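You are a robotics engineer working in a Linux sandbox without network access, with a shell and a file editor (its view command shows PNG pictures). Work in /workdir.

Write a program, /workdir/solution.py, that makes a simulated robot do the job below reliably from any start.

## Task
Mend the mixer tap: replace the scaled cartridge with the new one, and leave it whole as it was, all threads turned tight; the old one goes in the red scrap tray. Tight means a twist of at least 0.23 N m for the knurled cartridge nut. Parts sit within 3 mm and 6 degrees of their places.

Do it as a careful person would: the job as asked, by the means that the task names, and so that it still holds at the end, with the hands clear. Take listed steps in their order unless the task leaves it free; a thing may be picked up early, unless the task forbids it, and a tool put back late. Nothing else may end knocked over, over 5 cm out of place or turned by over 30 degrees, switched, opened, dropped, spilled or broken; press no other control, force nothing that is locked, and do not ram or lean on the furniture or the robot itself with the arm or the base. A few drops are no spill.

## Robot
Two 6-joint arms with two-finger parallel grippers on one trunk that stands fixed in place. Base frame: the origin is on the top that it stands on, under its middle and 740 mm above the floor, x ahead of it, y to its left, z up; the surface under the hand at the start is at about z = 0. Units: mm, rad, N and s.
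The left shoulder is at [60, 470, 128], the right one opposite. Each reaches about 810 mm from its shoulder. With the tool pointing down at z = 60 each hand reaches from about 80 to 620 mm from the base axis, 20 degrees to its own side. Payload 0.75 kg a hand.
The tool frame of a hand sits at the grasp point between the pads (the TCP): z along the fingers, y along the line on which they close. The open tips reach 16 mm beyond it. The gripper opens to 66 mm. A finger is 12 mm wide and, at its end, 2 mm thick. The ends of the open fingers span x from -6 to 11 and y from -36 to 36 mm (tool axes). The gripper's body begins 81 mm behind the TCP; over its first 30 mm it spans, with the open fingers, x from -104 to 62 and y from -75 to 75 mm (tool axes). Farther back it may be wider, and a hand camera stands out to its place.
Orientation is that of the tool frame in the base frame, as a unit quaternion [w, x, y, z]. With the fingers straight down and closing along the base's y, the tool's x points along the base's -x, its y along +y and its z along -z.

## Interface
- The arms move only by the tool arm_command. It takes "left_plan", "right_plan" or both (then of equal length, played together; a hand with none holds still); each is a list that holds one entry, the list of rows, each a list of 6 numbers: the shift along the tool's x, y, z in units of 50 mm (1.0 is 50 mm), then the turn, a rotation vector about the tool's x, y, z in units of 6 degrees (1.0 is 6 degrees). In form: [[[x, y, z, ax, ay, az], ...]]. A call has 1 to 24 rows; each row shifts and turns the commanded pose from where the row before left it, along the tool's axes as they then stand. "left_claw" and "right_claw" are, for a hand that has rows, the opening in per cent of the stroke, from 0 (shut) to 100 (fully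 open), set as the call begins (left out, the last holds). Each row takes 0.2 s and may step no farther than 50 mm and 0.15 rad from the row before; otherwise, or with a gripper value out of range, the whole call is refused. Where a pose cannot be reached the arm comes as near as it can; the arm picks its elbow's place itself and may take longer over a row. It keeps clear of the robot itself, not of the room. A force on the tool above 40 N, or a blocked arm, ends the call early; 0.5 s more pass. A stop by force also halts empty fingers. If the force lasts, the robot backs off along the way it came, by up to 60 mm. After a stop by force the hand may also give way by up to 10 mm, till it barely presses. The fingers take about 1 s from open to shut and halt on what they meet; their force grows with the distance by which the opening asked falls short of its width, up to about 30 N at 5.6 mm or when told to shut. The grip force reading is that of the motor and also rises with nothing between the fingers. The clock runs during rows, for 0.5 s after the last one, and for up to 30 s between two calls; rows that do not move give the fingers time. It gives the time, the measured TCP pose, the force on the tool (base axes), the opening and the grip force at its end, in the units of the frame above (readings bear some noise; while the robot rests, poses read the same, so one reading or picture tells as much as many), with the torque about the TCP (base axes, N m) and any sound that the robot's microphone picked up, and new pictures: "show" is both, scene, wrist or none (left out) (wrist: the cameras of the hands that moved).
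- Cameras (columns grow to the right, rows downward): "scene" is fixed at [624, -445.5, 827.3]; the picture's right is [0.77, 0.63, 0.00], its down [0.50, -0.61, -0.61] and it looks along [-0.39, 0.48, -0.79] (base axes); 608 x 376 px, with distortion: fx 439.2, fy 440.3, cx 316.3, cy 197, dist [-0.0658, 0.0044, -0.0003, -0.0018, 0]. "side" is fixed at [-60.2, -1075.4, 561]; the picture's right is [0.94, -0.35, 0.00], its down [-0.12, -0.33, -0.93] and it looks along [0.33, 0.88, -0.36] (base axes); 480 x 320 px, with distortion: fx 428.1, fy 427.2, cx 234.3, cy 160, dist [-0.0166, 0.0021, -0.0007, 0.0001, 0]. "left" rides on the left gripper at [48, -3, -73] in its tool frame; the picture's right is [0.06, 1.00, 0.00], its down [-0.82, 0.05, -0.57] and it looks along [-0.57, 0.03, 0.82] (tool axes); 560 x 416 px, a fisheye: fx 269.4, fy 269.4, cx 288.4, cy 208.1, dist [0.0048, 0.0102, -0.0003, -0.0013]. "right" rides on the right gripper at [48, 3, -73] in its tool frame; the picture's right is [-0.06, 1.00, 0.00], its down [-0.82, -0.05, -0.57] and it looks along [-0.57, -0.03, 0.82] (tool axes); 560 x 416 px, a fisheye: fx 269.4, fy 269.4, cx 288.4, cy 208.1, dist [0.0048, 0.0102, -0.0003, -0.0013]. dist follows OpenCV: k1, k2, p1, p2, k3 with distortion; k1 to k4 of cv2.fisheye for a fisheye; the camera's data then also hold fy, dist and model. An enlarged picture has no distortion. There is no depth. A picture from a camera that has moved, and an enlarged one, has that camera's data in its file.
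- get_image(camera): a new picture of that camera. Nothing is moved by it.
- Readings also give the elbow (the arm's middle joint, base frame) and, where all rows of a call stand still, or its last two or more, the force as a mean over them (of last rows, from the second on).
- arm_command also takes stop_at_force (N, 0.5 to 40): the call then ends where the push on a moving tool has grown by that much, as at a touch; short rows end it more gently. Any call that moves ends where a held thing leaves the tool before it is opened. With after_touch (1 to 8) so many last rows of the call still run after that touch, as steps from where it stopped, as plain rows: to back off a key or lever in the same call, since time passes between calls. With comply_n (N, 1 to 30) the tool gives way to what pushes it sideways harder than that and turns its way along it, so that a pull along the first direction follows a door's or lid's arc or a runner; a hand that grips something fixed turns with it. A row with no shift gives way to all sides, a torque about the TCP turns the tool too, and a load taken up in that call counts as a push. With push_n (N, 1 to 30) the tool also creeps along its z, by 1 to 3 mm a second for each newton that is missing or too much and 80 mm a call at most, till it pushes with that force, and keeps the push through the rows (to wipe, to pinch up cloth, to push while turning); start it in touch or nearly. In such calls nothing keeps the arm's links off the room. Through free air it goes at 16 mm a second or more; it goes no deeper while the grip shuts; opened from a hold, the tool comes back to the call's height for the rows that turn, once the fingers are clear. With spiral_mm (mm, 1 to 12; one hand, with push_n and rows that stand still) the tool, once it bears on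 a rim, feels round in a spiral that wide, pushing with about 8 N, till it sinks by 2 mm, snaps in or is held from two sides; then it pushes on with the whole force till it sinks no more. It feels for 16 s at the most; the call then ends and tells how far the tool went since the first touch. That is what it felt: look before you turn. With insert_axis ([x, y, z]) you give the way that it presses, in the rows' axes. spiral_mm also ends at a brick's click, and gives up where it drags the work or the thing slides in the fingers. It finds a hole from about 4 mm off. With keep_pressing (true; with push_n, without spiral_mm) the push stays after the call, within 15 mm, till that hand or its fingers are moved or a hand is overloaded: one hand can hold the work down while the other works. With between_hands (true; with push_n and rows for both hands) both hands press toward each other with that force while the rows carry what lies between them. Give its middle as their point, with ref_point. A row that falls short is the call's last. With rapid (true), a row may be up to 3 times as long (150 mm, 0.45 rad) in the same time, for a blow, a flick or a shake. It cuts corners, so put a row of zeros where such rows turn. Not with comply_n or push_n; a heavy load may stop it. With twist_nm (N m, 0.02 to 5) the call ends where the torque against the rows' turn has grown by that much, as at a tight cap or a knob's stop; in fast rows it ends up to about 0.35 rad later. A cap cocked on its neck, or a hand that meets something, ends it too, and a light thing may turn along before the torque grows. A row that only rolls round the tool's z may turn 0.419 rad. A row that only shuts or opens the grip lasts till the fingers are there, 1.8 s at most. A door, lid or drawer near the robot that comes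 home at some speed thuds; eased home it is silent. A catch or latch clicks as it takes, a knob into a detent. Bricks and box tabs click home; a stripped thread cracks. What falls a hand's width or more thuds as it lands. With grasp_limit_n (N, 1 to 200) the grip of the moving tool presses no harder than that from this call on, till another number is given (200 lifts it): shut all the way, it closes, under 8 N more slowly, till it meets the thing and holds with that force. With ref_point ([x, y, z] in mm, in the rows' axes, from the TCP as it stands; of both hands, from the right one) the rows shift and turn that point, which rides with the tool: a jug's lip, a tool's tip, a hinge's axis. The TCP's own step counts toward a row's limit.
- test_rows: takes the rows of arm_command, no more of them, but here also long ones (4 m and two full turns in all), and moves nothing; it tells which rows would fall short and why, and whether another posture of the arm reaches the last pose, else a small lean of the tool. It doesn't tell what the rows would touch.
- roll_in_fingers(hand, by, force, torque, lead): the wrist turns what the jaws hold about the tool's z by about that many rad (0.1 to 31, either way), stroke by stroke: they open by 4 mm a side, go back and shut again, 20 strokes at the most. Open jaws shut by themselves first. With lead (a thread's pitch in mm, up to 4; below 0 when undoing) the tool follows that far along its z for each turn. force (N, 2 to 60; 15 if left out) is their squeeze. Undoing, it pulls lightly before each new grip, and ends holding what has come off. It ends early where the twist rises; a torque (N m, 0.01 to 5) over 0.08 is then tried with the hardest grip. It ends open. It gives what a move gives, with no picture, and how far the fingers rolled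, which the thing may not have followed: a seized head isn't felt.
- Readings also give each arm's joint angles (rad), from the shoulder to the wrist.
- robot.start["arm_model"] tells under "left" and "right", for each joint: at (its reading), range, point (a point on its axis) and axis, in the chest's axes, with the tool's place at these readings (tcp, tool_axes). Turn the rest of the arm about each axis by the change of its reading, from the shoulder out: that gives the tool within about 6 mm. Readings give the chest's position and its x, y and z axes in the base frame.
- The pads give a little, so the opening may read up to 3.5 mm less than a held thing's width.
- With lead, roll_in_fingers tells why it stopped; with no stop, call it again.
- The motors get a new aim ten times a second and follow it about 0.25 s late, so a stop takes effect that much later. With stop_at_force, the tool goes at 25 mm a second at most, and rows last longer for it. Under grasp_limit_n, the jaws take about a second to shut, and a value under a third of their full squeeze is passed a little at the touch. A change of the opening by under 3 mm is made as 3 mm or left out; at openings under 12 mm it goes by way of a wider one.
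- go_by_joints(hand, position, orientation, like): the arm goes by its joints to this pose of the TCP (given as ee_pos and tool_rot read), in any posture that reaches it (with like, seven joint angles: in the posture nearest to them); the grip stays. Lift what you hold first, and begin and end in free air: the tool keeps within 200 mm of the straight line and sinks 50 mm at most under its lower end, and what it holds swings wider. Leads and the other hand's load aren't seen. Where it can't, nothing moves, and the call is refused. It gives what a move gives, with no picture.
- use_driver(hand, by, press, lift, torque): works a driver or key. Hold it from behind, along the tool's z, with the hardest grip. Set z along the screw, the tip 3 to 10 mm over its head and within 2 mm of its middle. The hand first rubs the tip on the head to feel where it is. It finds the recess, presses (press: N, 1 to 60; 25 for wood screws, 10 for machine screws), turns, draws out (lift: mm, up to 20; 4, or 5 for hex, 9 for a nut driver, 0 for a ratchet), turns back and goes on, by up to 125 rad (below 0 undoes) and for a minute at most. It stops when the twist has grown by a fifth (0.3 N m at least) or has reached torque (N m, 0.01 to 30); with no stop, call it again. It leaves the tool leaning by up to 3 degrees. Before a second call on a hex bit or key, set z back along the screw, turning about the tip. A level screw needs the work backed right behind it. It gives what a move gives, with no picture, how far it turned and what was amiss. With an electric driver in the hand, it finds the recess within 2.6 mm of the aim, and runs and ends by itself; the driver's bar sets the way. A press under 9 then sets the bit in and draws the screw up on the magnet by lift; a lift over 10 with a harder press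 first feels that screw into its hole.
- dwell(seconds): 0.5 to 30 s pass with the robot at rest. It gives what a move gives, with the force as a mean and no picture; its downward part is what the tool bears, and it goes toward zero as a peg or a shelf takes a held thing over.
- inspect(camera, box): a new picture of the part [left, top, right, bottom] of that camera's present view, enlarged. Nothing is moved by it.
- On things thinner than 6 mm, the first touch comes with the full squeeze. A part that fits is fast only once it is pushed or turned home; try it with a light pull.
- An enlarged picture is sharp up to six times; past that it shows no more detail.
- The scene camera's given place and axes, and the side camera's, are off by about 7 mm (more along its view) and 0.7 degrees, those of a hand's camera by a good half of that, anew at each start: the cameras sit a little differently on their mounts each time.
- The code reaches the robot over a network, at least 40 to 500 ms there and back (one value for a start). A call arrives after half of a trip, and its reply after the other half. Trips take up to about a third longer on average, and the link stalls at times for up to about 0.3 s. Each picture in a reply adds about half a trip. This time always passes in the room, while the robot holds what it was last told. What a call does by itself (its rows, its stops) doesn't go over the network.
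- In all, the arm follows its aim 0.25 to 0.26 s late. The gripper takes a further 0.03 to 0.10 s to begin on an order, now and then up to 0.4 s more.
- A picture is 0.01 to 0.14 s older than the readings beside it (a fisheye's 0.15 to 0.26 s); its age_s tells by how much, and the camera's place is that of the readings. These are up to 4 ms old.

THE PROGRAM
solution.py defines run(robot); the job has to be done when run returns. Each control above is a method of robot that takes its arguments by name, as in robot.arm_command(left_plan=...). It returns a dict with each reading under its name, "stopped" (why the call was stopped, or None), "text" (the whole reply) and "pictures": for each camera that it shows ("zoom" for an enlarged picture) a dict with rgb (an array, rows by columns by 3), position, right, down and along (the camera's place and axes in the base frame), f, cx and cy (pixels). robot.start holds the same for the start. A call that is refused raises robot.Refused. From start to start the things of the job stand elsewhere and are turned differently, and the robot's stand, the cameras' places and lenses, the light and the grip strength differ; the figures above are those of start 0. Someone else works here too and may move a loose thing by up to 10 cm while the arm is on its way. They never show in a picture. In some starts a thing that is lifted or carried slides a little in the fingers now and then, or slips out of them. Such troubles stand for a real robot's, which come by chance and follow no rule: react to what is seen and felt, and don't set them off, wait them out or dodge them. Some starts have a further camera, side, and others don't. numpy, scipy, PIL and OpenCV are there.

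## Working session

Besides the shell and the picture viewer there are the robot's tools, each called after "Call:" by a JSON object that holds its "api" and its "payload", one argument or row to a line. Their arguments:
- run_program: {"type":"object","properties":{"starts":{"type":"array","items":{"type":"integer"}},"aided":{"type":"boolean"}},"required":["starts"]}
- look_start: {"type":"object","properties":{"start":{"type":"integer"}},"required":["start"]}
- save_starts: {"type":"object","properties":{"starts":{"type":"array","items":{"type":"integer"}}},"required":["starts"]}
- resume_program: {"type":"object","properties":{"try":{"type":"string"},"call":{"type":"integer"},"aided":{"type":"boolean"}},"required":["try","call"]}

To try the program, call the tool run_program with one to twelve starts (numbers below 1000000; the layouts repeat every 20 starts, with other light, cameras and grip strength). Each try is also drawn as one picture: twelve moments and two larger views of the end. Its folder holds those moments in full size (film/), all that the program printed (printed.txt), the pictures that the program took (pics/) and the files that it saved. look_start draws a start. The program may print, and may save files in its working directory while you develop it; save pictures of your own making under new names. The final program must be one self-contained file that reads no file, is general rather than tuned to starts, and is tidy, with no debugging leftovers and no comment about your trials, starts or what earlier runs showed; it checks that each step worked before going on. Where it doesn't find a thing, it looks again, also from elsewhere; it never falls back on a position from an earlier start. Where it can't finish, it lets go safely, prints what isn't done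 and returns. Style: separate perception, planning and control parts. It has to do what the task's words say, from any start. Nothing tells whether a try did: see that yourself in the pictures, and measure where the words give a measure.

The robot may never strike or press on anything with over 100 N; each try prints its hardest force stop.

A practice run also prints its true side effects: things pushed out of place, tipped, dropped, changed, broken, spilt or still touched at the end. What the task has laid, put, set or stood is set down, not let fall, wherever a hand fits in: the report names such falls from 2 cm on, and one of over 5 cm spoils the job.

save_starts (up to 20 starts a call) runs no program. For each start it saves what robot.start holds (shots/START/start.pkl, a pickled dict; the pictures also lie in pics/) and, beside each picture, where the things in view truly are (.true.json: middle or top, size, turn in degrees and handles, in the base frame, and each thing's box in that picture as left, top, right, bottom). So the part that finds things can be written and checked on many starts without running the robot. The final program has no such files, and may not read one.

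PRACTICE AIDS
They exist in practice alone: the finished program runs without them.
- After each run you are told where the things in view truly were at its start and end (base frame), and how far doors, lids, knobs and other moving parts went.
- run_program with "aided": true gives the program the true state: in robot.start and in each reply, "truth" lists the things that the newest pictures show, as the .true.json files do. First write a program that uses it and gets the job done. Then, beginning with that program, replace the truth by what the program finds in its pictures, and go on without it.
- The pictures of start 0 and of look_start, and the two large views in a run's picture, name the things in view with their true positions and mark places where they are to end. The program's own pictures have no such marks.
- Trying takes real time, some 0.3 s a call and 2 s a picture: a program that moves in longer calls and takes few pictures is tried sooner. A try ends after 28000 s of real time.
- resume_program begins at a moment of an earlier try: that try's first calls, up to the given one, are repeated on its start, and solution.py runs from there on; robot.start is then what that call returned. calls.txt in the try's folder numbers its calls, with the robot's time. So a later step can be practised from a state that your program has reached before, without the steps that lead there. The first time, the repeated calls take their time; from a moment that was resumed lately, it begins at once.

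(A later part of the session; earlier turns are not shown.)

```bash
cd /workdir/src; cat e_job.py
```

```text
# ----------------------------------------------------------------------------------------------------------------------
# Control: the job
# ----------------------------------------------------------------------------------------------------------------------

STANDING = [3, 3, 0, 0, 0, 2]
MOUNTED = [1, 1, 2, 0.02, 0.02, 0.05]
THREADED = [0.3, 0.3, 1.5, 0, 0, 0]
HELD = [1.5, 0.5, 1.5, 0.01, 0.04, 0.02]
THREAD, STROKE, TIGHT = 19.0, 5.4, 0.40


class Job:
    """wound is the angle by which the nut is turned onto its thread, which is THREAD long."""

    def __init__(self, robot):
        self.robot, self.scene, self.hands = robot, Scene(), []
        self.wound, self.tugs = THREAD, 0

    # Looking

    def locate_hands(self, reply, board):
        """Makes hands that take the board to be at this pose, and scores how well their own pictures agree."""
        scene, score = Scene(), 0
        hands = [Hand(self.robot, side, inverse(board), reply) for side in ("left", "right")]
        for hand in hands:
            hand.camera.pose, reading = find_mount(hand.lens, hand.camera.pose, hand.opening), hand.pose
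            if hand.camera.pose is None:
                return 0, hands
            found = scene.locate_anew(hand.camera, hand.view(reply["pictures"][hand.side]))
            score += found[scene.board][1] + found[scene.tap][1] - 4 * np.linalg.norm(gap(hand.pose, reading)[:3])
            hand.learn(True)
        return score, hands

    def survey(self):
        """Finds the board and where the hands truly are. For a further try the hands turn their cameras another way."""
        reply = self.robot.start
        for swing in (0, 4, -8, 12, -16):
            if swing:
                rows = [[[0, 0, 0, 0, 0, int(np.sign(swing))]] * abs(swing) + [[0] * 6] * 3]
                reply = self.robot.arm_command(left_plan=rows, right_plan=rows, show="both")
            boards = [find_board(View(picture)) for picture in reply["pictures"].values()]
            tries = [self.locate_hands(reply, board) for board in boards if board is not None]
            score, hands = max(tries + [(0, [])], key=lambda entry: entry[0])
            if score > 250:
                self.hands = hands
                return
        raise Fatal("the cameras do not show the tap on its board")

    def look(self, hand, focus=None, wide=True):
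        """Takes pictures, an enlarged one if there is a thing to focus on, and corrects the hand's pose by them."""
        hand.settle()
        scene, views = self.scene, [hand.wide_view()] if wide else []
        if focus:
            views.append(hand.close_view(carry(focus.placed, 20 * UP), 100 if focus is scene.tray else 70))
        found = scene.locate(hand.camera, views, 3 if wide else 1.5)
        if wide and found[scene.board][0] < 0.6:
            found = scene.locate_anew(hand.camera, views[0])
        share, count = found[scene.tap]
        if wide and share < 0.6 and count > 100 * share and scene.follow_tap(hand.camera, views[0]):
            found = scene.locate(hand.camera, views)
        hand.learn(wide and found[scene.board][1] > 60)
        return views

    def sees(self, hand, thing, spread, wide=False):
        """Measures the thing anew; tells whether it is about where it was thought to be."""
        share = self.scene.measure(hand.camera, self.look(hand, thing, wide), thing, spread)
        hand.learn(False)
        return share >= FOUND or not wide and self.sees(hand, thing, spread, True)

    def check_load(self, hand, wide=False):
        """Measures how the load sits in the fingers, also if it has slid or swung in them."""
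        part = hand.load
        if not self.sees(hand, part, HELD if part.sides != 4 else HELD[:5] + [0], wide):
            swings = [frame(turn([0, angle, 0]), PADS) @ frame(position=-PADS) @ part.pose
                      for angle in steps(0.5, 0.125)]
            if not self.scene.best_of(hand.camera, self.look(hand, part), part, swings, [4, 0.5, 4, 0.01, 0.06, 0]):
                raise Trouble(f"the {part.name} has shifted in the fingers")
            hand.learn(False)

    def seek(self, hand, thing):
        view, radius = self.look(hand)[0], 75 if thing.sides > 2 else 120
        return any(self.scene.recognise(hand.camera, hand.close_view(place, radius), thing, place)
                   for place in self.scene.likely_places(hand.camera, view, thing))

    def seek_on_tap(self, hand, part):
        """Tells whether the part lies on the tap, straight or askew."""
        scene, before = self.scene, part.pose
        self.travel(hand, hand.over(scene.tap.pose[:3, 3], 215, 0.35))
        part.attach(scene.tap)
        part.pose = upright((part.seat + part.entry) / 2 * UP, yaw_of(part.pose))
        scene.things.append(part)
        poses = [nudged(part.pose, tilt) for tilt in grid(about_x=steps(0.2, 0.2), about_y=steps(0.2, 0.2))]
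        if scene.best_of(hand.camera, self.look(hand, part), part, poses, [2, 2, 6, 0.08, 0.08, 0.2]):
            return True
        scene.forget(part)
        part.pose = before
        return False

    def find(self, thing):
        """Searches for a thing whose place is not known, first from where the hands are and then from elsewhere."""
        scene = self.scene
        if thing in scene.things:
            return
        hands = sorted(self.hands, key=lambda hand: hand.parked)
        near_tap = thing.pose[2, 3] > 60 and np.hypot(*gap(thing.pose, scene.tap.pose)[:2]) < 30
        if near_tap and self.seek_on_tap(hands[0], thing):
            return
        if any(self.seek(hand, thing) for hand in hands if not hand.parked and hand.pose[2, 3] > 170):
            return
        last, points = thing.pose[:3, 3], grid([-190, -60, 70], [-250, -100, 100, 250])[:, :3]
        for point in [last] + sorted(points, key=lambda point: np.linalg.norm(point - last)):
            hand = self.hand_near(point)
            self.travel(hand, plan_view(hand, point), 66 if hand.load is None else None)
            if self.seek(hand, thing):
                return
        raise Fatal(f"the {thing.name} is nowhere to be seen")

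    # Moving

    def hand_near(self, point):
        """The hand that reaches over the point with the less stretched arm."""
        def stretch(hand):
            joints, miss = hand.chain.solve(hand.over(point, 160))
            return miss / 50 - joints[2]

        return min(self.hands, key=stretch)

    def park(self, hand):
        if not hand.parked:
            shoulder = hand.chain.points[0]
            goal = pointing_down([shoulder[0] + 330, shoulder[1] - 40 * np.sign(shoulder[1]), 240])
            hand.follow(plan_path(self.scene, hand, goal))
            hand.parked = True

    def travel(self, hand, goal, opening=None):
        for other in self.hands:
            if other is not hand:
                self.park(other)
        hand.parked = False
        stopped = hand.follow(plan_path(self.scene, hand, goal), opening)
        if stopped:
            raise Trouble(f"the {hand.name} was stopped on its way: {stopped}")

    def back_off(self, hand):
        """Raises the hand till its fingers, and what they hold, are clear of what stands around."""
        others, rise = [thing for thing in self.scene.things if thing is not hand.load], max(0, 80 - hand.pose[2, 3])
        while rise < 120 and clearance(carry(raised(hand.pose, rise), hand.outline()), others) < 20:
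            rise += 5
        if rise:
            hand.creep(raised((hand.load or hand).placed, rise), 12)

    # Handling parts

    def approach(self, hand, part, grip):
        """Brings the open fingers round the part."""
        planned, spread = resting(part) @ grip.pose, MOUNTED if part.parent is self.scene.tap else STANDING
        self.travel(hand, raised(planned, lift_from(part, part.parent, self.scene)), opening_for(grip.width))
        for wide, height, pace, tolerance in ((True, 18, 20, 3), (False, 0, 6, 1.0)):
            if not self.sees(hand, part, spread, wide):
                part.failed_grips.append(planned)
                self.scene.forget(part)
                raise Trouble(f"the {part.name} is not where it was")
            goal = resting(part) @ grip.pose
            if np.abs(gap(goal, planned) / np.repeat([12, 0.4], 3)).max() > 1:
                raise Trouble(f"the {part.name} has moved")
            if not hand.creep(raised(goal, height), pace, tolerance):
                part.failed_grips.append(goal)
                raise Trouble(f"the fingers were held up on their way round the {part.name}")

    def pick(self, part, places):
        """Takes the part with a grip that suits one of the places, and lifts it clear; gives the hand."""
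        scene, plan = self.scene, plan_grip(self.scene, self.hands, part, resting(part), places)
        if plan is None:
            scene.forget(part)
            raise Trouble(f"no hand can take the {part.name} from where it is")
        hand, grip = plan
        self.approach(hand, part, grip)
        hand.set_fingers(0)
        if abs(hand.opening - grip.width) > 2:
            raise Trouble(f"the fingers did not close squarely on the {part.name}")
        holder, start = part.parent, part.placed
        part.attach(hand)
        hand.load, part.width, part.laid = part, grip.width, False
        for each in self.hands:
            each.heard = ""
        if part.sides == 4:  # the pads turn a square stem square to themselves
            stem, square = part.holds[0].pose[:3, 3], grip.pose[:3, :3].T
            part.pose = frame(square, carry(part.pose, stem) * [1, 0, 1] - square @ stem)
        if holder is scene.tap and not self.loosen(hand, start):
            hand.creep(start, 6)
            self.let_go(hand, holder)
            raise Trouble(f"the {part.name} does not come free")
        if not hand.creep(raised(start, lift_from(part, holder, scene)), 10 if holder is scene.tap else 30):
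            raise Trouble(f"the {part.name} was held up as it was lifted")
        return hand

    def loosen(self, hand, start):
        """Starts the load off the tap; tells whether it comes. A lever that is snapped on needs a tug."""
        if hand.load is not self.scene.lever:
            return hand.creep(raised(start, 6), 4)
        hand.bear(6)
        if hand.load.placed[2, 3] > start[2, 3] + 4:
            return True
        self.tugs += 1
        hand.tug(min(25 + 25 * self.tugs, 120))
        free = "pop" in hand.heard or hand.push > -16
        hand.bear(0)
        return free

    def let_go(self, hand, holder):
        part, hand.load, part.laid = hand.load, None, True
        part.attach(holder if holder is self.scene.tap else None)
        hand.set_fingers(opening_for(part.width))

    def bring_over(self, hand, places):
        """Carries the load to above the best of the places; gives that place."""
        scene, part = self.scene, hand.load
        holder, pose = plan_place(scene, hand, part, Grip(inverse(part.pose), part.width), places)[1]
        self.travel(hand, raised(holder.placed @ pose, lift_from(part, holder, scene)) @ inverse(part.pose))
        return holder, pose

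    def set_down(self, hand, holder, pose):
        """Lowers the load to its place, lets it go and takes the hand away."""
        lift = lift_from(hand.load, holder, self.scene)
        if holder is self.scene.tap:
            self.insert(hand, pose)
        else:
            hand.creep(raised(holder.placed @ pose, 14), 25)
            hand.creep(raised(holder.placed @ pose, -0.5), 6)
        self.let_go(hand, holder)
        hand.creep(raised(hand.pose, 18), 9)
        hand.creep(raised(hand.pose, lift - 18), 40)

    def insert(self, hand, pose):
        """Lowers the held part onto the tap, feeling for the way in if it meets a rim."""
        part, tap = hand.load, self.scene.tap

        def goal(height):
            return tap.placed @ raised(pose, height - part.seat)

        for again in (False, True):
            hand.creep(goal(part.entry + 10), 8)
            self.check_load(hand, again)
            hand.creep(goal(part.entry + 3), 3, 0.6)
            if not hand.creep(goal(part.rest + 0.5), 3) and part.placed[2, 3] > part.rest + 2.5:
                hand.press(6, spiral_mm=3)
            if part.placed[2, 3] < part.rest + 3.5:
                return
        raise Trouble(f"the {part.name} does not go into its place")

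    def move(self, part, places):
        """Takes the part to the best of the places, each a holder and a pose in its frame, and sees it there."""
        scene, hand = self.scene, self.pick(part, places)
        holder, pose = self.bring_over(hand, places)
        if holder is scene.tray and not self.sees(hand, holder, STANDING, wide=True):
            scene.forget(holder)
            self.find(holder)
            holder, pose = self.bring_over(hand, places)
            self.sees(hand, holder, STANDING, wide=True)
        self.check_load(hand, wide=holder is not scene.tray)
        self.set_down(hand, holder, pose)
        if 0.1 < tilt_of(pose) < 1.4:  # let go on its edge, the part drops onto its foot and is sought anew
            scene.forget(part)
        elif not self.sees(hand, part, MOUNTED if holder is scene.tap else STANDING):
            scene.forget(part)
            raise Trouble(f"the {part.name} is not where it was put")

    def stand_up(self, part):
        """Sets a part that has fallen over upright again, in several moves if that cannot be done in one."""
        for limit in range(70, 200, 30):
            self.find(part)
            if part.stands:
                return
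            self.move(part, plan_stand_up(self.scene, self.hands, part, limit))
        raise Trouble(f"the {part.name} still lies on its side")

    # Turning the nut

    def see_nut(self, hand):
        nut = self.scene.nut
        nut.pose = upright(np.interp(self.wound, [0, THREAD], [nut.rest, nut.seat]) * UP)
        if not self.sees(hand, nut, THREADED, wide=True):
            raise Trouble("the nut is not to be seen on the tap")

    def over_nut(self):
        """Brings the nearer hand over the nut, with its fingers straight down."""
        scene, hand = self.scene, self.hand_near(self.scene.tap.pose[:3, 3])
        self.travel(hand, hand.over(scene.tap.pose[:3, 3], 200, 0.2), 66)
        self.see_nut(hand)
        self.travel(hand, hand.over(scene.tap.pose[:3, 3], 160))
        return hand

    def grip_nut(self, hand, wrist, offset):
        """Grips the nut anew with the last joint at this angle, the nut's axis offset mm from that of the joint."""
        nut = self.scene.nut
        if hand.opening < 50:
            hand.set_fingers(54)
        hand.roll(wrist - hand.wrist, 0.4)
        self.see_nut(hand)
        heading = yaw_of(hand.pose @ inverse(pointing_down((0, 0, 0))))
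        grip = grip_on(nut.holds[0], heading, 0, np.array([offset, 0, PADS[2]]))
        hand.creep(upright(nut.placed[:3, 3]) @ grip.pose, 6, 0.6)
        hand.set_fingers(0)
        if abs(hand.opening - nut.width) > 2:
            raise Trouble("the fingers did not close on the nut")

    def turn_nut(self, hand, angle, pace, **options):
        before = hand.wrist
        stopped = hand.roll(angle, pace, **options)
        self.wound -= hand.wrist - before
        if hand.opening < self.scene.nut.width - 4:
            raise Trouble("the nut slipped out of the fingers")
        return stopped

    def leave_nut(self, hand):
        hand.set_fingers(66)
        hand.roll(-hand.wrist, 0.4)
        hand.creep(raised(hand.pose, 25), 15)

    def unscrew(self):
        hand = self.over_nut()
        if self.wound > THREAD - 0.3:
            self.grip_nut(hand, -0.2, PADS[0])
            self.turn_nut(hand, 0.4, 0.05)
        for _ in range(max(1, int(np.ceil((self.wound + 2) / STROKE)))):
            self.grip_nut(hand, -STROKE / 2, 0.5)
            self.turn_nut(hand, STROKE, 0.25)
        self.leave_nut(hand)
        self.scene.nut.pose = upright(self.scene.nut.rest * UP)

    def run_down(self, hand):
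        """Turns the nut on till it meets resistance, slowly near the end of its thread."""
        for _ in range(6):
            self.grip_nut(hand, STROKE / 2, 0.5)
            brisk = np.clip(THREAD - 1.3 - self.wound, 0, STROKE)
            if (self.turn_nut(hand, -brisk, 0.12, twist_nm=0.15)
                    or self.turn_nut(hand, brisk - STROKE, 0.03, twist_nm=0.12)):
                return
        raise Trouble("the nut does not take on its thread")

    # The steps

    def take_off(self, part):
        scene = self.scene
        self.find(part)
        if part.parent is scene.tap:
            if part is scene.nut:
                self.unscrew()
            self.move(part, plan_spots(scene, self.hands, part, turned([np.eye(4)], part.turns)))

    def scrap(self):
        scene = self.scene
        self.find(scene.tray)
        self.find(scene.old)
        if not (scene.old.laid and scene.in_tray(carry(scene.old.placed, 20 * UP))):
            stances = turned([np.eye(4)] if scene.old.stands else scene.old.lying)
            self.move(scene.old, [(scene.tray, raised(stance, TRAY_FLOOR)) for stance in stances])

    def put_on(self, part):
        self.stand_up(part)
        self.move(part, [(self.scene.tap, upright(part.seat * UP, yaw)) for yaw in part.turns])
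        if not part.sits():
            raise Trouble(f"the {part.name} does not sit in its place")
        part.pose = upright(part.rest * UP, yaw_of(part.pose))
        if part is self.scene.nut:
            self.wound = 0.0

    def tighten(self):
        """Tightens the nut till the wrist reads TIGHT, which leaves room for the friction in that reading."""
        nut, twists = self.scene.nut, [0.0]
        if nut.parent is not self.scene.tap:
            self.put_on(nut)
        hand = self.over_nut()
        self.run_down(hand)
        self.grip_nut(hand, 0.3, PADS[0])
        while len(twists) < 24 and np.mean(twists[-2:]) < TIGHT - 0.02 * sum(twist > 0.3 for twist in twists):
            self.turn_nut(hand, -0.025, 0.025)
            twists.append(hand.twist)
        self.leave_nut(hand)
        if max(twists) < 0.3:
            raise Trouble("the nut is not tight yet")
        if not self.sees(hand, nut, THREADED) or nut.pose[2, 3] > nut.seat + 2:
            self.take_off(nut)
            raise Trouble("the nut had jammed above its seat")
        nut.pose = upright(nut.seat * UP)

    def press_home(self):
        """Presses on the lever's hub with the fingertips till it snaps onto the stem."""
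        scene, lever, hand = self.scene, self.scene.lever, self.hand_near(self.scene.tap.pose[:3, 3])

        def over_hub(height, lean):
            tips = frame(position=[9 if lean else 4, 0, 16.5])
            return hand.over(scene.tap.pose[:3, 3], lever.seat + lever.height + height, lean) @ inverse(tips)

        def snapped():
            return any("snap" in each.heard for each in self.hands)

        if lever.parent is not scene.tap or not lever.sits():
            self.put_on(lever)
        if snapped():
            return
        lean = min(np.radians([0, 4, 8]), key=lambda lean: hand.chain.strain([over_hub(8, lean)]) + 60 * lean)
        self.travel(hand, over_hub(25, 2 * lean), 66)
        self.sees(hand, lever, MOUNTED, wide=True)
        hand.set_fingers(14)
        hand.creep(over_hub(3, lean), 8, 1.0)
        for force in range(6, 30, 2):
            if hand.bear(-force) or snapped():
                break
        hand.bear(0)
        hand.creep(over_hub(25, 2 * lean), 15)
        hand.set_fingers(66)
        if not self.sees(hand, lever, MOUNTED):
            scene.forget(lever)
        if not snapped():
            raise Trouble("the lever has not snapped home")

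    # The course of the job

    def recover(self):
        """Brings the hands into free air, and sets down on the board what they still hold."""
        for hand in self.hands:
            if hand.load and hand.opening < hand.load.width - 4:
                self.scene.forget(hand.load)
                hand.load = None
            if not hand.parked:
                if not hand.load:
                    hand.set_fingers(min(66, hand.opening + 25))
                self.back_off(hand)
        for hand in self.hands:
            if hand.load:
                part = hand.load
                stances = turned([np.eye(4)] + part.lying * (not part.stands))
                self.set_down(hand, *self.bring_over(hand, plan_spots(self.scene, [hand], part, stances)))
                self.scene.forget(part)

    def attempt(self, step, *arguments):
        for again in range(6):
            try:
                if again:
                    self.recover()
                return step(*arguments)
            except Trouble as trouble:
                print("Trouble:", trouble)
        raise Fatal("too many tries")

    def withdraw(self):
        self.recover()
        for hand in self.hands:
            self.park(hand)

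    def run(self):
        scene = self.scene
        plan = [("finding the tap", self.survey),
                ("finding the scrap tray", self.find, scene.tray),
                ("finding the new cartridge", self.find, scene.new),
                ("taking the lever off", self.take_off, scene.lever),
                ("taking the cover off", self.take_off, scene.cover),
                ("taking the nut off", self.take_off, scene.nut),
                ("scrapping the old cartridge", self.scrap),
                ("fitting the new cartridge", self.put_on, scene.new),
                ("putting the nut on", self.put_on, scene.nut),
                ("tightening the nut", self.tighten),
                ("putting the cover on", self.put_on, scene.cover),
                ("putting the lever on", self.put_on, scene.lever),
                ("pressing the lever home", self.press_home)]
        try:
            while plan:
                self.attempt(*plan[0][1:])
                plan.pop(0)
            print("The tap is mended.")
        except Fatal as reason:
            print(f"Giving up: {reason}. Not done:", ", ".join(step[0] for step in plan))
        try:
            self.attempt(self.withdraw)
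        except Fatal:
            print("The hands could not be withdrawn.")


def run(robot):
    Job(robot).run()
```

```bash
cd /workdir/src; cat c_chain.py; cat b_shapes.py
```

```text
# ----------------------------------------------------------------------------------------------------------------------
# Planning
# ----------------------------------------------------------------------------------------------------------------------

class Chain:
    """The kinematics of one arm. offsets and rest stand for what the arm's readings are known to be off by.

    spin is 1 if the last joint's angle grows counterclockwise, as seen from behind the tool, and -1 otherwise.
    """

    MARGIN = np.array([0.1, 0.1, 0.35, 0.1, 0.1, 0.1])

    def __init__(self, start, side, base):
        model = start["arm_model"][side]
        self.moving = [i for i, axis in enumerate(model["axis"]) if np.linalg.norm(axis) > 0.5]
        chest = base @ frame(np.transpose(start["chest axes"]), start["chest position"])
        self.zero = np.array(model["at"])[self.moving]
        self.low, self.high = np.array(model["range"])[self.moving].T + [self.MARGIN, -self.MARGIN]
        self.low[1] = -0.2  # an upper arm that leans farther back could meet the room
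        self.points = carry(chest, model["point"])[self.moving]
        self.axes = unit(model["axis"])[self.moving] @ chest[:3, :3].T
        self.tool = chest @ frame(Rotation.from_matrix(np.transpose(model["tool_axes"])).as_matrix(), model["tcp"])
        self.spin = -np.sign(self.axes[5] @ self.tool[:3, 2])
        self.offsets, self.rest = np.zeros(6), np.zeros(6)

    def forward(self, joints):
        """The tool's pose and its Jacobian."""
        rotation, shift, axes, points = np.eye(3), np.zeros(3), [], []
        for axis, point, angle in zip(self.axes, self.points, joints + self.offsets - self.zero):
            axes.append(rotation @ axis)
            points.append(rotation @ point + shift)
            rotation = rotation @ turn(axis * angle)
            shift = points[-1] - rotation @ point
        pose = nudged(frame(rotation, shift) @ self.tool, self.rest)
        return pose, np.vstack([np.cross(axes, pose[:3, 3] - points).T, np.transpose(axes)])

    def solve(self, goal, joints=None):
        """The joint angles that come closest to the goal, and by how much they miss it."""
        scale, joints = np.repeat([1.0, 200.0], 3), (self.zero if joints is None else joints).copy()
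        pose = self.forward(joints)[0]
        bearings = [np.arctan2(*(end[:2, 3] - self.points[0, :2])[::-1]) for end in (goal, pose)]
        swing = wrapped(bearings[0] - bearings[1])
        joints[0] += swing * np.sign(self.axes[0, 2])
        joints[5] = wrapped(joints[5] + self.spin * (yaw_of(goal @ inverse(pose)) - swing))
        for _ in range(20):
            pose, jacobian = self.forward(joints)
            miss, jacobian = gap(goal, pose) * scale, jacobian * scale[:, None]
            for _ in range(2):
                step = np.linalg.solve(jacobian.T @ jacobian + 25 * np.eye(6), jacobian.T @ miss)
                jacobian = jacobian * np.where(step < 0, joints > self.low, joints < self.high)
            joints, last = np.clip(joints + step / max(1, np.abs(step).max() / 0.4), self.low, self.high), joints
            if np.abs(joints - last).max() < 2e-4:
                break
        return joints, np.linalg.norm(miss)

    def strain(self, poses):
        """A cost for taking these poses one after the other: a stretched arm is less exact."""
        joints, cost = None, 0.0
        for pose in poses:
            joints, miss = self.solve(pose, joints)
            cost += 20 * miss + 30 * max(0, 0.85 - joints[2]) + 40 * max(0, abs(joints[5]) - 2.6) + 0.2 * abs(joints[5])
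        return cost


# The tool's pose in a part's frame, and the part's width between the pads.
Grip = namedtuple("Grip", "pose width")

PADS = np.array([3.0, 0.0, 9.0])
LEANS, ALL_LEANS = np.radians([0, 7, 14, 21, 28]), np.radians(np.arange(-177, 180, 6))
HOVER, ROOM = 55.0, 15.0
GRIPPER = np.concatenate([grid(np.linspace(-104, 62, 9), np.linspace(-75, 75, 8), [-81, -111]),
                          grid(steps(22, 22) + 50, steps(22, 22), -62),
                          grid(steps(45, 45), steps(45, 45), [-140, -180, -220])])[:, :3]
JAW = np.concatenate([grid(np.linspace(x0, x1, 3), np.linspace(y0, y1, 3), z)[:, :3] for x0, x1, y0, y1, z in
                      [*np.linspace((-2, 10, 0, 3, 16), (-20, 19, 5, 25, -34), 5),
                       (-24, 24, 6, 38, -45), (-27, 29, 7, 50, -55)]])


def hand_points(opening):
    """Points on the outside of a hand, in its tool frame."""
    jaw = JAW + [0, opening / 2, 0]
    return np.concatenate([GRIPPER, jaw, jaw * [1, -1, 1]])


def opening_for(width):
    return min(66.0, width + 25)


def grip_on(hold, heading, lean, pads=PADS):
    return Grip(hold.pose @ pointing_down((0, 0, 0), heading, lean) @ frame(position=-pads), hold.width)


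def grips_on(part, pose):
    """The grips worth trying on the part at this pose."""
    holds, leans = (part.holds[:1], LEANS) if pose[2, 2] > 0.7 else (part.holds, ALL_LEANS)
    return [grip_on(hold, heading, lean) for hold in holds for lean in leans
            for heading in (hold.headings if abs(pose[2, 2]) > 0.7 else ENDWISE)]


def resting(part):
    """The part's pose for gripping: without a slight tilt, likely a fault of measuring, or a roll as it lies."""
    pose = part.placed
    if abs(pose[2, 2]) < 0.7 and part.sides > 1:
        return pose @ upright((0, 0, 0), np.arctan2(-pose[2, 1], -pose[2, 0]))
    return upright(pose[:3, 3], yaw_of(pose)) if tilt_of(pose) < 0.12 else pose


def lift_from(part, holder, scene):
    """How far the part is raised from the holder, and how far over it a hand begins its approach."""
    return max(40.0, part.clear + 12 - part.seat) if holder is scene.tap else HOVER


def clearance(points, things):
    return min((thing.shape.distance(carry(inverse(thing.placed), points)).min() for thing in things), default=np.inf)


def stance_cost(scene, hand, part, holder, pose, grip):
    """A cost for having the hand at this grip with the part at the pose."""
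    tool = pose @ grip.pose
    body = carry(tool, GRIPPER)
    if tool[2, 2] > 0 or body[:, 2].min() < BOARD_TOP + 6:
        return np.inf
    others = [thing for thing in scene.things
              if thing is not part and not (holder is scene.tap and scene.tap in (thing, thing.parent))]
    points, lift = carry(tool, hand_points(opening_for(grip.width))), lift_from(part, holder, scene)
    if clearance(points + lift * UP, others) < 6:
        return np.inf
    room = min(clearance(points + rise * UP, others) for rise in (0, lift / 3, 2 * lift / 3))
    crowding = 3 * max(0.0, ROOM - room) + 20 * max(0.0, 3 - room)
    lowness = max(0.0, BOARD_TOP + 20 - body[:, 2].min())
    lowness += 20 * max(0.0, scene.floor(pose[:3, 3] * [1, 1, 0]) - 1 - points[:, 2].min())
    toward_leaflet = max(0.0, (body[:, 0] - 130 - 0.4 * body[:, 2]).max())
    return crowding + lowness + toward_leaflet + hand.chain.strain([tool, raised(tool, lift)])


def plan_place(scene, hand, part, grip, places):
    """The cheapest of the places, each a holder and a pose in its frame, for this grip; with its cost."""
    costs = [stance_cost(scene, hand, part, holder, holder.placed @ pose, grip) for holder, pose in places]
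    return min(zip(costs, places), key=lambda option: option[0], default=(np.inf, None))


def plan_grip(scene, hands, part, pose, places, limit=200.0):
    """The hand and the grip with which the part is best taken from the pose to one of the places, if there is one."""
    options = []
    for hand, grip in itertools.product(hands, grips_on(part, pose)):
        tool = pose @ grip.pose
        cost = 12 * (np.pi - tilt_of(tool)) + hand.parked + stance_cost(scene, hand, part, part.parent, pose, grip)
        for failed in part.failed_grips:
            cost += 40 * max(0, 1 - np.linalg.norm(gap(tool, failed) / np.repeat([30, 0.6], 3)))
        options.append((cost, hand, grip))
    best = (limit, None)
    for cost, hand, grip in sorted(options, key=lambda option: option[0]):
        if cost < best[0]:
            best = min(best, (cost + plan_place(scene, hand, part, grip, places)[0], (hand, grip)), key=lambda b: b[0])
    return best[1]


def plan_spots(scene, hands, part, stances, room=65):
    """Free places on the board for the part in these stances, one for each hand that has a good one in easy reach."""
    others, options = [thing for thing in scene.things if thing is not part], []
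    spots = grid(steps(100, 20), steps(300, 20), BOARD_TOP)[:, :3]
    from_tap = np.linalg.norm(spots[:, :2] - scene.tap.pose[:2, 3], axis=1)
    costs = 0.02 * np.abs(spots[:, 1]) + (90 + room - from_tap).clip(0)
    for i, spot in enumerate(spots):
        points = part.footprint + spot
        beyond = np.maximum(np.abs(points[:, 0] + 15) - 110, np.abs(points[:, 1]) - 305).max()
        costs[i] += 2 * max(0, beyond) + 0.02 * max(0, room - clearance(points + 17 * UP, others)) ** 2
    for hand in hands:
        reach = np.linalg.norm(spots[:, :2] - hand.chain.points[0, :2], axis=1)
        total = costs + 0.3 * (np.abs(reach - 370) - 110).clip(0)
        options.append((total.min(), spots[total.argmin()]))
    best = min(cost for cost, _ in options)
    return [(scene.board, upright(spot) @ stance) for cost, spot in options if cost < best + 20 for stance in stances]


def turned(stances, yaws=AROUND):
    return [upright((0, 0, 0), yaw) @ stance for stance in stances for yaw in yaws]


def plan_stand_up(scene, hands, part, limit):
    """The places to take a fallen part to next: upright if the cost limit allows, else in a stance on the way there."""
    def spots(stances):
        return [place for hand in hands for place in plan_spots(scene, [hand], part, turned(stances), 110)]

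    def feasible(pose, places, limit):
        return plan_grip(scene, hands, part, pose, places, limit) is not None

    places, pose = spots(part.righted), resting(part)
    if feasible(pose, places, limit):
        return places
    inverted = pose[2, 2] < -0.7
    stances = part.inverted if inverted and part is scene.lever else part.lying
    easy = [(holder, between) for holder, between in spots(stances) if feasible(between, places, limit - 25)]
    if not inverted or part is scene.lever:
        return easy
    places = [(holder, lying @ upright((0, 0, 0), roll)) for holder, lying in easy for roll in AROUND[:6]]
    if feasible(pose, places, limit):
        return places
    return [(holder, between) for holder, between in spots(part.inverted)
            if not easy or min(np.hypot(*gap(between, lying)[:2]) for _, lying in easy) < part.height]


def plan_view(hand, point, height=200):
    """A pose within easy reach from which the hand's camera has a free view of the point on the table."""
    shoulder = hand.chain.points[0, :2]
    way = point[:2] - shoulder
    reach = np.clip(np.linalg.norm(way), 330, 520)
    lean = np.arctan2(np.linalg.norm(way) - reach, height).clip(-0.4, 0.6)
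    return pointing_down([*(shoulder + reach * unit(way)), height], np.arctan2(way[1], way[0]), lean)


def plan_path(scene, hand, goal):
    """Joint angles, a short step apart, that take the hand to the goal over the things in its way."""
    start, (end, miss) = hand.joints, hand.chain.solve(goal)
    if miss > 8:
        raise Trouble(f"the {hand.name} cannot reach its goal")
    points, others = hand.outline(), [thing for thing in scene.things if thing is not hand.load]

    def room(path):
        swept = np.concatenate([carry(hand.chain.forward(joints)[0], points) for joints in path])
        return min(clearance(swept, others), swept[:, 2].min() - BOARD_TOP)

    least, options = min(4, room([start]) - 1), []
    needed = max(least, min(ROOM, room([start]) - 1, room([end]) - 1))
    for height in (0, max(hand.pose[2, 3], goal[2, 3]), 160, 190, 215, 240):
        lifted = [hand.chain.solve(raised(pose, max(0, height - pose[2, 3])), joints)[0]
                  for pose, joints in ((hand.pose, start), (goal, end))]
        corners, path = [start, *lifted, end], []
        for a, b in zip(corners, corners[1:]):
            length = np.abs(b - a) @ [450, 450, 350, 180, 180, 0]
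            count = int(np.ceil(max(length / 25, np.abs(b - a).sum() / 0.11) - 0.05))
            path += list(np.linspace(a, b, count + 1)[1:])
        options.append((room(path + [end]), path))
        if options[-1][0] >= needed:
            return path
    best, path = max(options, key=lambda option: option[0])
    if best < least:
        raise Trouble(f"the {hand.name} has no free way to its goal")
    return path

# ----------------------------------------------------------------------------------------------------------------------
# Perception: the things of the job, and finding them
# ----------------------------------------------------------------------------------------------------------------------

BOARD_TOP, TRAY_FLOOR, BLOCK_TOP = 9.0, 4.0, 44.0
BOARD = Shape(boxes=[(79, 91, -156, -144, 9, 22)],
              edges=[(rectangle(-147, 127, -327, 327, 8, 6), wood_outside)])
TAP = Shape(cylinders=[(27, 44, 47.8), (24, 44, 106.3), (16, 106, 116.9)],
            boxes=[(-55, 55, -75, 75, 9, 17), (-40, 40, -56, 56, 17, 44), (-114, 0, -15, 15, 62, 100),
                   (40, 58, -22, 22, 17, 38)],
            edges=[(rectangle(-40, 40, -56, 56, 44, 2), warm_inside), (ring(27, 47.8), any_step),
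                   (ring(24, 106.3), any_step), (ring(16, 116.9), any_step), (ring(13.9, 116.9), any_step)],
            walls=[(24, 55, 105, any_step)], tint=warm_inside)
TRAY = Shape(boxes=[(-42, -38, -55, 55, 0, 22), (38, 42, -55, 55, 0, 22),
                    (-42, 42, -55, -51, 0, 22), (-42, 42, 51, 55, 0, 22)],
             edges=[(line(a + (22,), b + (22,), 3), red_inside) for a, b in
                    (((-42, -44), (-42, 44)), ((-31, 55), (31, 55)), ((42, 44), (42, -44)), ((31, -55), (-31, -55)))],
             tint=red_inside)
NUT = Shape(cylinders=[(20, 0, 26)],
            edges=[(ring(20.3, 0.5, 2.5), any_step), (ring(19.9, 26), any_step), (ring(10.4, 26.1), any_step)],
            underside=[ring(16.9, 0)], walls=[(20.4, 2, 24, any_step)], tint=gold_inside)
COVER = Shape(cylinders=[(24, 0, 18), (22.8, 0, 31.3), (10.9, 0, 33.7)],
              edges=[(ring(24, 0.2, 2.5), any_step), (ring(22.8, 31.3), any_step), (ring(10.9, 33.7, 1), any_step)],
              underside=[ring(21.9, 0)], walls=[(24, 1, 16, any_step)])
LEVER = Shape(cylinders=[(20, 0.4, 20), (18, 0.4, 22)],
              boxes=[(-78, -10, -9, 9, 13, 20), (-78, -10, -6.5, 6.5, 13, 22)],
              edges=[(ring(19.9, 0.4, 2.5), any_step), (ring(20, 20), any_step), (ring(18, 22), any_step),
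                     (ring(2, 22.3, 0.6, -12, 3), red_inside), (ring(2, 22.3, 0.6, -12, -3), blue_inside),
                     (line((-75, 6.5, 22), (-22, 6.5, 22)), any_step),
                     (line((-22, -6.5, 22), (-75, -6.5, 22)), any_step)],
              underside=[rectangle(-4.3, 4.3, -4.3, 4.3, 0.4, 1),
                         line((-75, 6.5, 13), (-22, 6.5, 13)), line((-22, -6.5, 13), (-75, -6.5, 13))],
              walls=[(20, 2, 19, any_step)])


def cartridge(body, tint):
    corners = [(x, y) for x in (-3.9, 3.9) for y in (-3.9, 3.9)]
    return Shape(cylinders=[(12.5, 1, 29.8), (9.3, 29, 36.8)], boxes=[(-4, 4, -4, 4, 36, 57.2)],
                 edges=[(ring(12.5, 1, 1), body), (ring(12.5, 29.8, 1), any_step), (ring(9.3, 36.8, 1), any_step),
                        (rectangle(-4, 4, -4, 4, 57.2, 0.8), any_step),
                        (np.concatenate([line(corner + (40,), corner + (56,), 1) for corner in corners]), any_step)],
                 walls=[(12.5, 2, 29, body)], tint=tint)


NEW_CARTRIDGE, OLD_CARTRIDGE = cartridge(blue_inside, blue_inside), cartridge(any_step, warm_inside)

# The outline of one finger from the middle of its inner face, in the tool's frame.
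FINGER = np.array([(9.44, -0.06, 16.59), (-1.54, -0.09, 16.63), (-25.49, 6.65, -49.78), (-27, 7, -62), (11, 60, -70),
                   (29, 60, -55), (21, 27, -40), (18.38, 24.64, -34.38), (8.83, 2.42, 15.03)])


def finger_outlines(opening):
    outline = FINGER + [0, opening / 2, 0]
    return outline, outline * [1, -1, 1]


def find_mount(view, nominal, opening):
    """Where the camera truly sits on its hand, from the fingers in its picture; None if they cannot be made out."""
    edges = []
    for outline, order in zip(finger_outlines(opening), (1, -1)):
        for a, b, low, high, pitch in ((0, 1, 0.15, 0.85, 1), (1, 2, 0.05, 0.9, 2.5), (7, 8, 0.2, 0.96, 1.8)):
            ends = [outline[a] + share * (outline[b] - outline[a]) for share in (low, high)]
            edges.append(line(*ends[::order], pitch))
    fingers = Thing("fingers", Shape(edges=[(np.concatenate(edges), dark_inside)]))
    camera = Thing("camera", Shape(), nominal)
    search(camera, view, fingers, [], camera, grid(steps(12, 1), steps(11, 1), steps(12, 2)), 0.011)
    found = fit(camera, [view], [fingers], [], {camera: np.repeat([4, 0.004], 3)}, [0.022, 0.011, 0.011])
    return camera.pose if found[fingers][0] > 0.5 else None


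def find_board(view):
    """The board's pose in the base frame, or None if the picture does not show it."""
    camera, board, tries = Thing("camera", Shape(), view.pose), Thing("board", BOARD), []
    for yaw in steps(0.8, 0.2):
        board.pose = upright([300, 0, 0], yaw)
        changes = grid(steps(180, 10), steps(200, 10), about_z=steps(0.08, 0.04))
        tries.append((search(camera, view, board, [], board, changes, 0.009, 60), board.pose))
    board.pose = max(tries, key=lambda entry: entry[0])[1]
    found = fit(camera, [view], [board], [], {board: np.array([10, 10, 5, 0, 0, 0.04])}, [0.02, 0.01, 0.006])
    board.pose[2, 3] = 0
    return board.pose if found[board][1] > 40 else None
```

```bash
cd /workdir/src; cat a_geo.py b_scene.py
```

```text
"""Replaces the cartridge of a mixer tap.

The program has four parts: geometry, perception (edge models fitted to the pictures), planning (grips, places
and paths) and control (the arms and the steps of the job). Lengths are in mm and angles in rad. Poses are 4 x 4
matrices in the frame of the work board: its origin is on the table under the tap, x points to the back, z up.
"""

import itertools
from collections import namedtuple

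import cv2
import numpy as np
from scipy.spatial.transform import Rotation


class Trouble(Exception):
    """A step did not work, but may be tried again."""


class Fatal(Exception):
    """The job cannot be finished."""


# ----------------------------------------------------------------------------------------------------------------------
# Geometry
# ----------------------------------------------------------------------------------------------------------------------

UP = np.array([0.0, 0.0, 1.0])


def turn(vector):
    vector = np.asarray(vector, float)
    return cv2.Rodrigues(vector)[0] if vector.ndim == 1 else Rotation.from_rotvec(vector).as_matrix()


def turn_of(matrix):
    return Rotation.from_matrix(matrix).as_rotvec()


def frame(rotation=np.eye(3), position=(0, 0, 0)):
    result = np.zeros(np.shape(position)[:-1] + (4, 4))
    result[..., :3, :3], result[..., :3, 3], result[..., 3, 3] = rotation, position, 1
    return result


def inverse(pose):
    return np.linalg.inv(pose)


def carry(pose, points):
    return np.asarray(points, float) @ pose[:3, :3].T + pose[:3, 3]


def nudged(pose, change):
    """The pose shifted by change[:3] and turned about its own origin by change[3:]; also for many changes at once."""
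    return frame(turn(change[..., 3:]) @ pose[:3, :3], pose[:3, 3] + change[..., :3])


def gap(goal, pose):
    """The change that takes a pose to the goal."""
    return np.concatenate([goal[:3, 3] - pose[:3, 3], turn_of(goal[:3, :3] @ pose[:3, :3].T)])


def raised(pose, by):
    return frame(pose[:3, :3], pose[:3, 3] + by * UP)


def upright(position, yaw=0.0):
    return frame(turn(yaw * UP), position)


def yaw_of(pose):
    return np.arctan2(pose[1, 0] - pose[0, 1], pose[0, 0] + pose[1, 1])


def tilt_of(pose):
    return np.arccos(np.clip(pose[2, 2], -1, 1))


def pointing_down(position, heading=0.0, lean=0.0):
    """A tool pose with the fingers down, leaning toward the heading, which is also the way its camera looks."""
    return frame(turn(heading * UP) @ np.diag([-1.0, 1.0, -1.0]) @ turn([0, -lean, 0]), position)


def unit(vectors):
    vectors = np.asarray(vectors, float)
    return vectors / (np.linalg.norm(vectors, axis=-1, keepdims=True) + 1e-12)


def wrapped(angle, period=2 * np.pi):
    return (angle + period / 2) % period - period / 2


def steps(half_width, pitch):
    return np.arange(-round(half_width / pitch), round(half_width / pitch) + 1) * pitch


def grid(x=0, y=0, z=0, about_x=0, about_y=0, about_z=0):
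    """All changes that combine these values."""
    return np.stack(np.meshgrid(x, y, z, about_x, about_y, about_z, indexing="ij"), -1).reshape(-1, 6).astype(float)


ROUND, FOUND = 360, 0.5
AROUND, SQUARE, ENDWISE = (np.arange(count) * 2 * np.pi / count for count in (12, 4, 2))

# A place where the pads may hold a part: its pose in the part's frame, the width there, and the hand's headings.
Hold = namedtuple("Hold", "pose width headings")


class Part(Thing):
    """A loose part of the tap.

    seat, entry and clear are the heights of its foot where it sits on the tap, where its close fit begins and where it
    is free of the tap. It may be mounted in any of the turns. The first of its holds is the one for mounting, and width
    is that of the hold last used. It is laid once a hand has set it down, as against let it fall. lying and inverted
    are the stances in which it may land, righted those in which it may be let go so as to stand on its foot again.
    """

    def __init__(self, name, shape, seat, entry, clear, sides, turns, holds):
        super().__init__(name, shape, sides=sides)
        self.seat, self.entry, self.clear, self.rest, self.turns = seat, entry, clear, seat, turns
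        self.holds, self.width, self.laid, self.failed_grips = holds, holds[0].width, False, []
        self.radius, self.height = shape.cylinders[0][0], max(solid[-1] for solid in [*shape.cylinders, *shape.boxes])
        points = grid(steps(84, 12), steps(24, 12), 17)[:, :3]
        self.footprint = points[shape.distance(points) < 5] * [1, 1, 0]
        self.lying = [frame(turn([0, np.pi / 2, 0]), [-self.height / 2, 0, self.radius])]
        self.inverted = [frame(turn([np.pi, 0, 0]), self.height * UP)] if self.height < 2 * self.radius else []
        self.righted = [np.eye(4)]

    @property
    def stands(self):
        return tilt_of(self.placed) < 0.7

    def sits(self):
        """Tells whether the part, as measured on the tap, is in its place. A short edge tells less surely of a turn."""
        yaw = 0 if self.sides == ROUND else abs(wrapped(yaw_of(self.pose), 2 * np.pi / self.sides))
        off, askew = self.pose[:3, 3] - self.rest * UP, max(yaw / np.sqrt(self.sides), tilt_of(self.pose))
        return np.hypot(*off[:2]) < 2.5 and off[2] < 2.5 and askew < np.radians(4.5)


class Scene:
    """What is known of the things on the board. A thing is found when the share FOUND of its edges is met."""

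    def __init__(self):
        self.board, self.tap, self.tray = Thing("board", BOARD), Thing("tap", TAP), Thing("scrap tray", TRAY, sides=2)
        hub = Hold(upright(13.5 * UP), 39, np.r_[steps(0.5, 0.25), steps(0.5, 0.25) + np.pi])
        handle = [Hold(upright([-66, 0, 12.5]), 18, ENDWISE), Hold(frame(turn([np.pi / 2, 0, 0]), [-36, 0, 17.5]), 9, ENDWISE)]
        stem = Hold(upright(50 * UP), 7, SQUARE)
        self.lever = Part("lever", LEVER, 145, 159, 159, 1, [0], [hub, *handle])
        self.cover = Part("cover", COVER, 107, 134, 159, ROUND, [0], [Hold(upright(21 * UP), 47, AROUND)])
        self.nut = Part("nut", NUT, 108, 120, 159, ROUND, AROUND, [Hold(upright(15.5 * UP), 39.4, AROUND)])
        self.old = Part("old cartridge", OLD_CARTRIDGE, 101, 117, 117, 4, SQUARE, [stem])
        self.new = Part("new cartridge", NEW_CARTRIDGE, 101, 117, 117, 4, SQUARE, [stem])
        self.nut.rest = 113
        self.lever.lying = [self.lever.lying[0] @ upright((0, 0, 0), roll) for roll in (-1.72, 1.72)]
        self.lever.righted = [frame(turn(tilt), 20 * np.sin(np.linalg.norm(tilt)) * UP)
                              for tilt in ([0, 0.96, 0], [0.7, 0, 0], [-0.7, 0, 0])]
        self.things = [self.board, self.tap, self.lever, self.cover, self.nut, self.old]
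        for part in self.things[2:]:
            part.parent, part.pose = self.tap, upright(part.seat * UP)

    @property
    def landmarks(self):
        return [self.board, self.tap] + [thing for thing in self.things if thing.parent is self.tap]

    def in_tray(self, point):
        return self.tray in self.things and (np.abs(carry(inverse(self.tray.pose), point)[:2]) < (42, 55)).all()

    def floor(self, point):
        """The height of what a thing at this point would rest on."""
        if point[2] > BLOCK_TOP:
            return BLOCK_TOP
        on_board = -150 < point[0] < 130 and abs(point[1]) < 330
        return BOARD_TOP * on_board + TRAY_FLOOR * self.in_tray(point)

    def has_room(self, thing, pose):
        """Tells whether the thing could rest at the pose: not inside the tap, and not in the air beside it."""
        way = self.tap.shape.distance(carry(inverse(self.tap.pose) @ pose, thing.shape.middle[None]))[0]
        return 6 < way and (way < 35 or carry(pose, thing.shape.middle)[2] < BLOCK_TOP)

    def forget(self, thing):
        """Strikes a thing that is no longer where it was from the list of known things."""
        thing.attach(None)
        self.things = [other for other in self.things if other is not thing]

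    def locate(self, camera, views, doubt=3.0):
        """Corrects the pose of the camera's hand, which is off by about doubt mm, by the edges of board and tap."""
        spreads = {camera.parent: np.repeat([doubt, doubt / 200], 3)}
        if views[0].fisheye:
            fit(camera, views[:1], [self.board], self.things, spreads, np.geomspace(0.012 * min(doubt, 5), 0.008, 4))
            spreads[self.tap] = np.array([2, 2, 0, 0, 0, 0.03])
        return fit(camera, views, self.landmarks, self.things, spreads, [0.025, 0.014, 0.008, 0.004])

    def locate_anew(self, camera, view):
        """The same for a hand whose pose is only roughly known."""
        turns = grid(about_x=steps(0.2, 0.02), about_y=steps(0.2, 0.02), about_z=steps(0.15, 0.03))
        search(camera, view, self.board, self.things, camera.parent, turns, 0.022)
        self.locate(camera, [view], 15)
        return self.locate(camera, [view])

    def follow_tap(self, camera, view):
        """Looks for a tap that has been shifted, first near by and then farther off; tells whether it was found."""
        before, mm = self.tap.pose, 1 / np.linalg.norm(self.tap.pose[:3, 3] + 60 * UP - camera.placed[:3, 3])
        for span, swing in ((20, 0.3), (110, 0.7)):
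            turned = [nudged(before, change) for change in grid(about_z=steps(swing, 0.1))]
            self.tap.pose = self.sweep(camera, view, self.tap, turned, span, mm)[0]
            if self.measure(camera, [view], self.tap, [2, 2, 0, 0, 0, 0.05]) >= FOUND + 0.1:
                return True
            self.tap.pose = before
        return False

    def sweep(self, camera, view, thing, poses, span, mm):
        """Shifts each pose by up to span to where the thing's edges stand out most; gives them, the best first."""
        tries, pitch = [], max(2, span / 36)
        for thing.pose in poses:
            shifts = grid(steps(span, pitch), steps(span, pitch))
            tries.append((search(camera, view, thing, self.things, thing, shifts, 0.75 * pitch * mm), thing.pose))
        return [pose for _, pose in sorted(tries, key=lambda entry: -entry[0])]

    def measure(self, camera, views, thing, spread):
        """Fits the thing to the pictures, within about this spread, if it is there; gives the share of edges met."""
        erect = abs(thing.pose[2, 2]) > 0.8
        hand, spread = camera.parent, np.minimum(spread, [np.inf] * 5 + [1.25 / thing.sides if erect else 0.1])
        before, mm = (hand.pose, thing.pose), 1 / np.linalg.norm(thing.placed[:3, 3] - camera.placed[:3, 3])
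        shifts = grid(*(steps(2.5 * doubt, 1) for doubt in spread[:3]))
        search(camera, views[-1], thing, self.things, thing, shifts, 0.8 * mm, 140)
        if spread[5] > 0.2:
            fit(camera, views, [thing], self.things, {thing: spread * [1, 1, 1, 1, 1, 0]}, np.array([2, 1]) * mm)
        search(camera, views[-1], thing, self.things, thing, grid(about_z=steps(2.5 * spread[5], 0.02)), 0.6 * mm, 400)
        if not erect and thing.sides == 4 and thing.parent is None:
            rolls = np.outer(steps(np.pi / 4, 0.1), np.r_[0, 0, 0, thing.pose[:3, 2]])
            search(camera, views[-1], thing, self.things, thing, rolls, 0.6 * mm, 400)
        targets = list(dict.fromkeys([thing] + self.landmarks))
        spreads = {hand: np.repeat([1, 0.004], 3), thing: spread}
        share, count = fit(camera, views, targets, self.things, spreads, np.array([2.5, 1.5, 1, 0.6, 0.5]) * mm)[thing]
        share *= min(1, count / 40)
        if share < FOUND:
            hand.pose, thing.pose = before
        return share

    def best_of(self, camera, views, thing, poses, spread, least=FOUND):
        """Measures the thing starting from each of the poses and keeps the best result; tells whether it was found."""
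        hand, tries = camera.parent, [(least, camera.parent.pose, thing.pose)]
        for thing.pose in poses:
            hand.pose = tries[0][1]
            tries.append((self.measure(camera, views, thing, spread), hand.pose, thing.pose))
        share, hand.pose, thing.pose = max(tries, key=lambda entry: entry[0])
        return share > least

    def likely_places(self, camera, view, thing):
        """The places on and round the board where the picture shows something like the thing, the likeliest first."""
        xs, ys = steps(240, 3), steps(420, 3)
        points = grid(xs, ys, 25)[:, :3]
        pixels, eye = view.project(carry(inverse(camera.placed), points)), camera.placed[:3, 3]
        free = view.shows(pixels) & (np.linalg.norm(points - eye, axis=1) < 480)
        for other in self.things:
            inward = inverse(other.placed)
            free &= ~other.shape.hides(carry(inward, points), carry(inward, eye), 5)
        ground = eye + (points - eye) * (eye[2] - BOARD_TOP) / (eye[2] - 25)
        beyond = np.maximum(np.abs(ground[:, 0] + 10) - 140, np.abs(ground[:, 1]) - 330)
        regions = [(beyond < -8, 1.0), ((beyond > 8) & (ground[:, 0] < 140), 0.3)]
        if self.tray in self.things:
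            off_tray = (np.abs(carry(inverse(self.tray.pose), points)[:, :2]) - (42, 55)).max(1)
            regions = [(region & (off_tray > 12), weight) for region, weight in regions] + [(off_tray < -4, 0.5)]
        colours, oddness = view.sample(pixels).reshape(len(xs), len(ys), 3), 0
        for region, weight in regions:
            mask = np.float32(region & free).reshape(len(xs), len(ys), 1)
            usual = cv2.blur(colours * mask, (45, 45)) / (cv2.blur(mask, (45, 45))[..., None] + 1e-6)
            oddness = oddness + weight * mask[..., 0] * thing.shape.tint(colours, usual).clip(0)
        aside = np.linalg.norm(carry(inverse(camera.parent.pose), points)[:, :2], axis=1)
        oddness, places = cv2.GaussianBlur(oddness, (0, 0), 3).ravel() / (1 + (aside / 150) ** 2), []
        while len(places) < 3 and oddness.max() > 1.5:
            places.append(points[oddness.argmax()])
            oddness[np.linalg.norm(points - places[-1], axis=1) < 50] = 0
        ledge = carry(self.tap.pose, [0, np.copysign(42, eye[1] - self.tap.pose[1, 3]), BLOCK_TOP + 16])
        return places + [ledge] * bool(thing.pose[2, 3] > BLOCK_TOP - 5 and np.linalg.norm(ledge - eye) < 300)

    def recognise(self, camera, view, thing, place):
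        """Tells whether the thing is near the place, and if so takes note of how it stands or lies."""
        before, mm = thing.pose, 1 / np.linalg.norm(place - camera.placed[:3, 3])
        foot, poses = np.r_[place[:2], self.floor(place)], []
        for other in self.things:
            for edge, _ in visible_edges(other, camera, self.things):
                view.cover(carry(inverse(camera.placed) @ other.placed, edge), 5 * mm)
        self.things = self.things + [thing]
        stances = [np.eye(4)] + (thing.lying + thing.inverted if isinstance(thing, Part) else [])
        for stance in stances:
            stance = nudged(stance, np.r_[-carry(stance, thing.shape.middle)[:2], 0, 0, 0, 0])
            yaws = steps(np.pi / (thing.sides if abs(stance[2, 2]) > 0.8 else 1), 0.1)
            poses += self.sweep(camera, view, thing, [upright(foot, yaw) @ stance for yaw in yaws], 44, mm)[:3]
        poses = [pose for pose in poses if self.has_room(thing, pose)]
        if self.best_of(camera, [view], thing, poses, [2, 2, 0, 0, 0, 2], FOUND + 0.1):
            return True
        self.forget(thing)
        thing.pose = before
        return False
```

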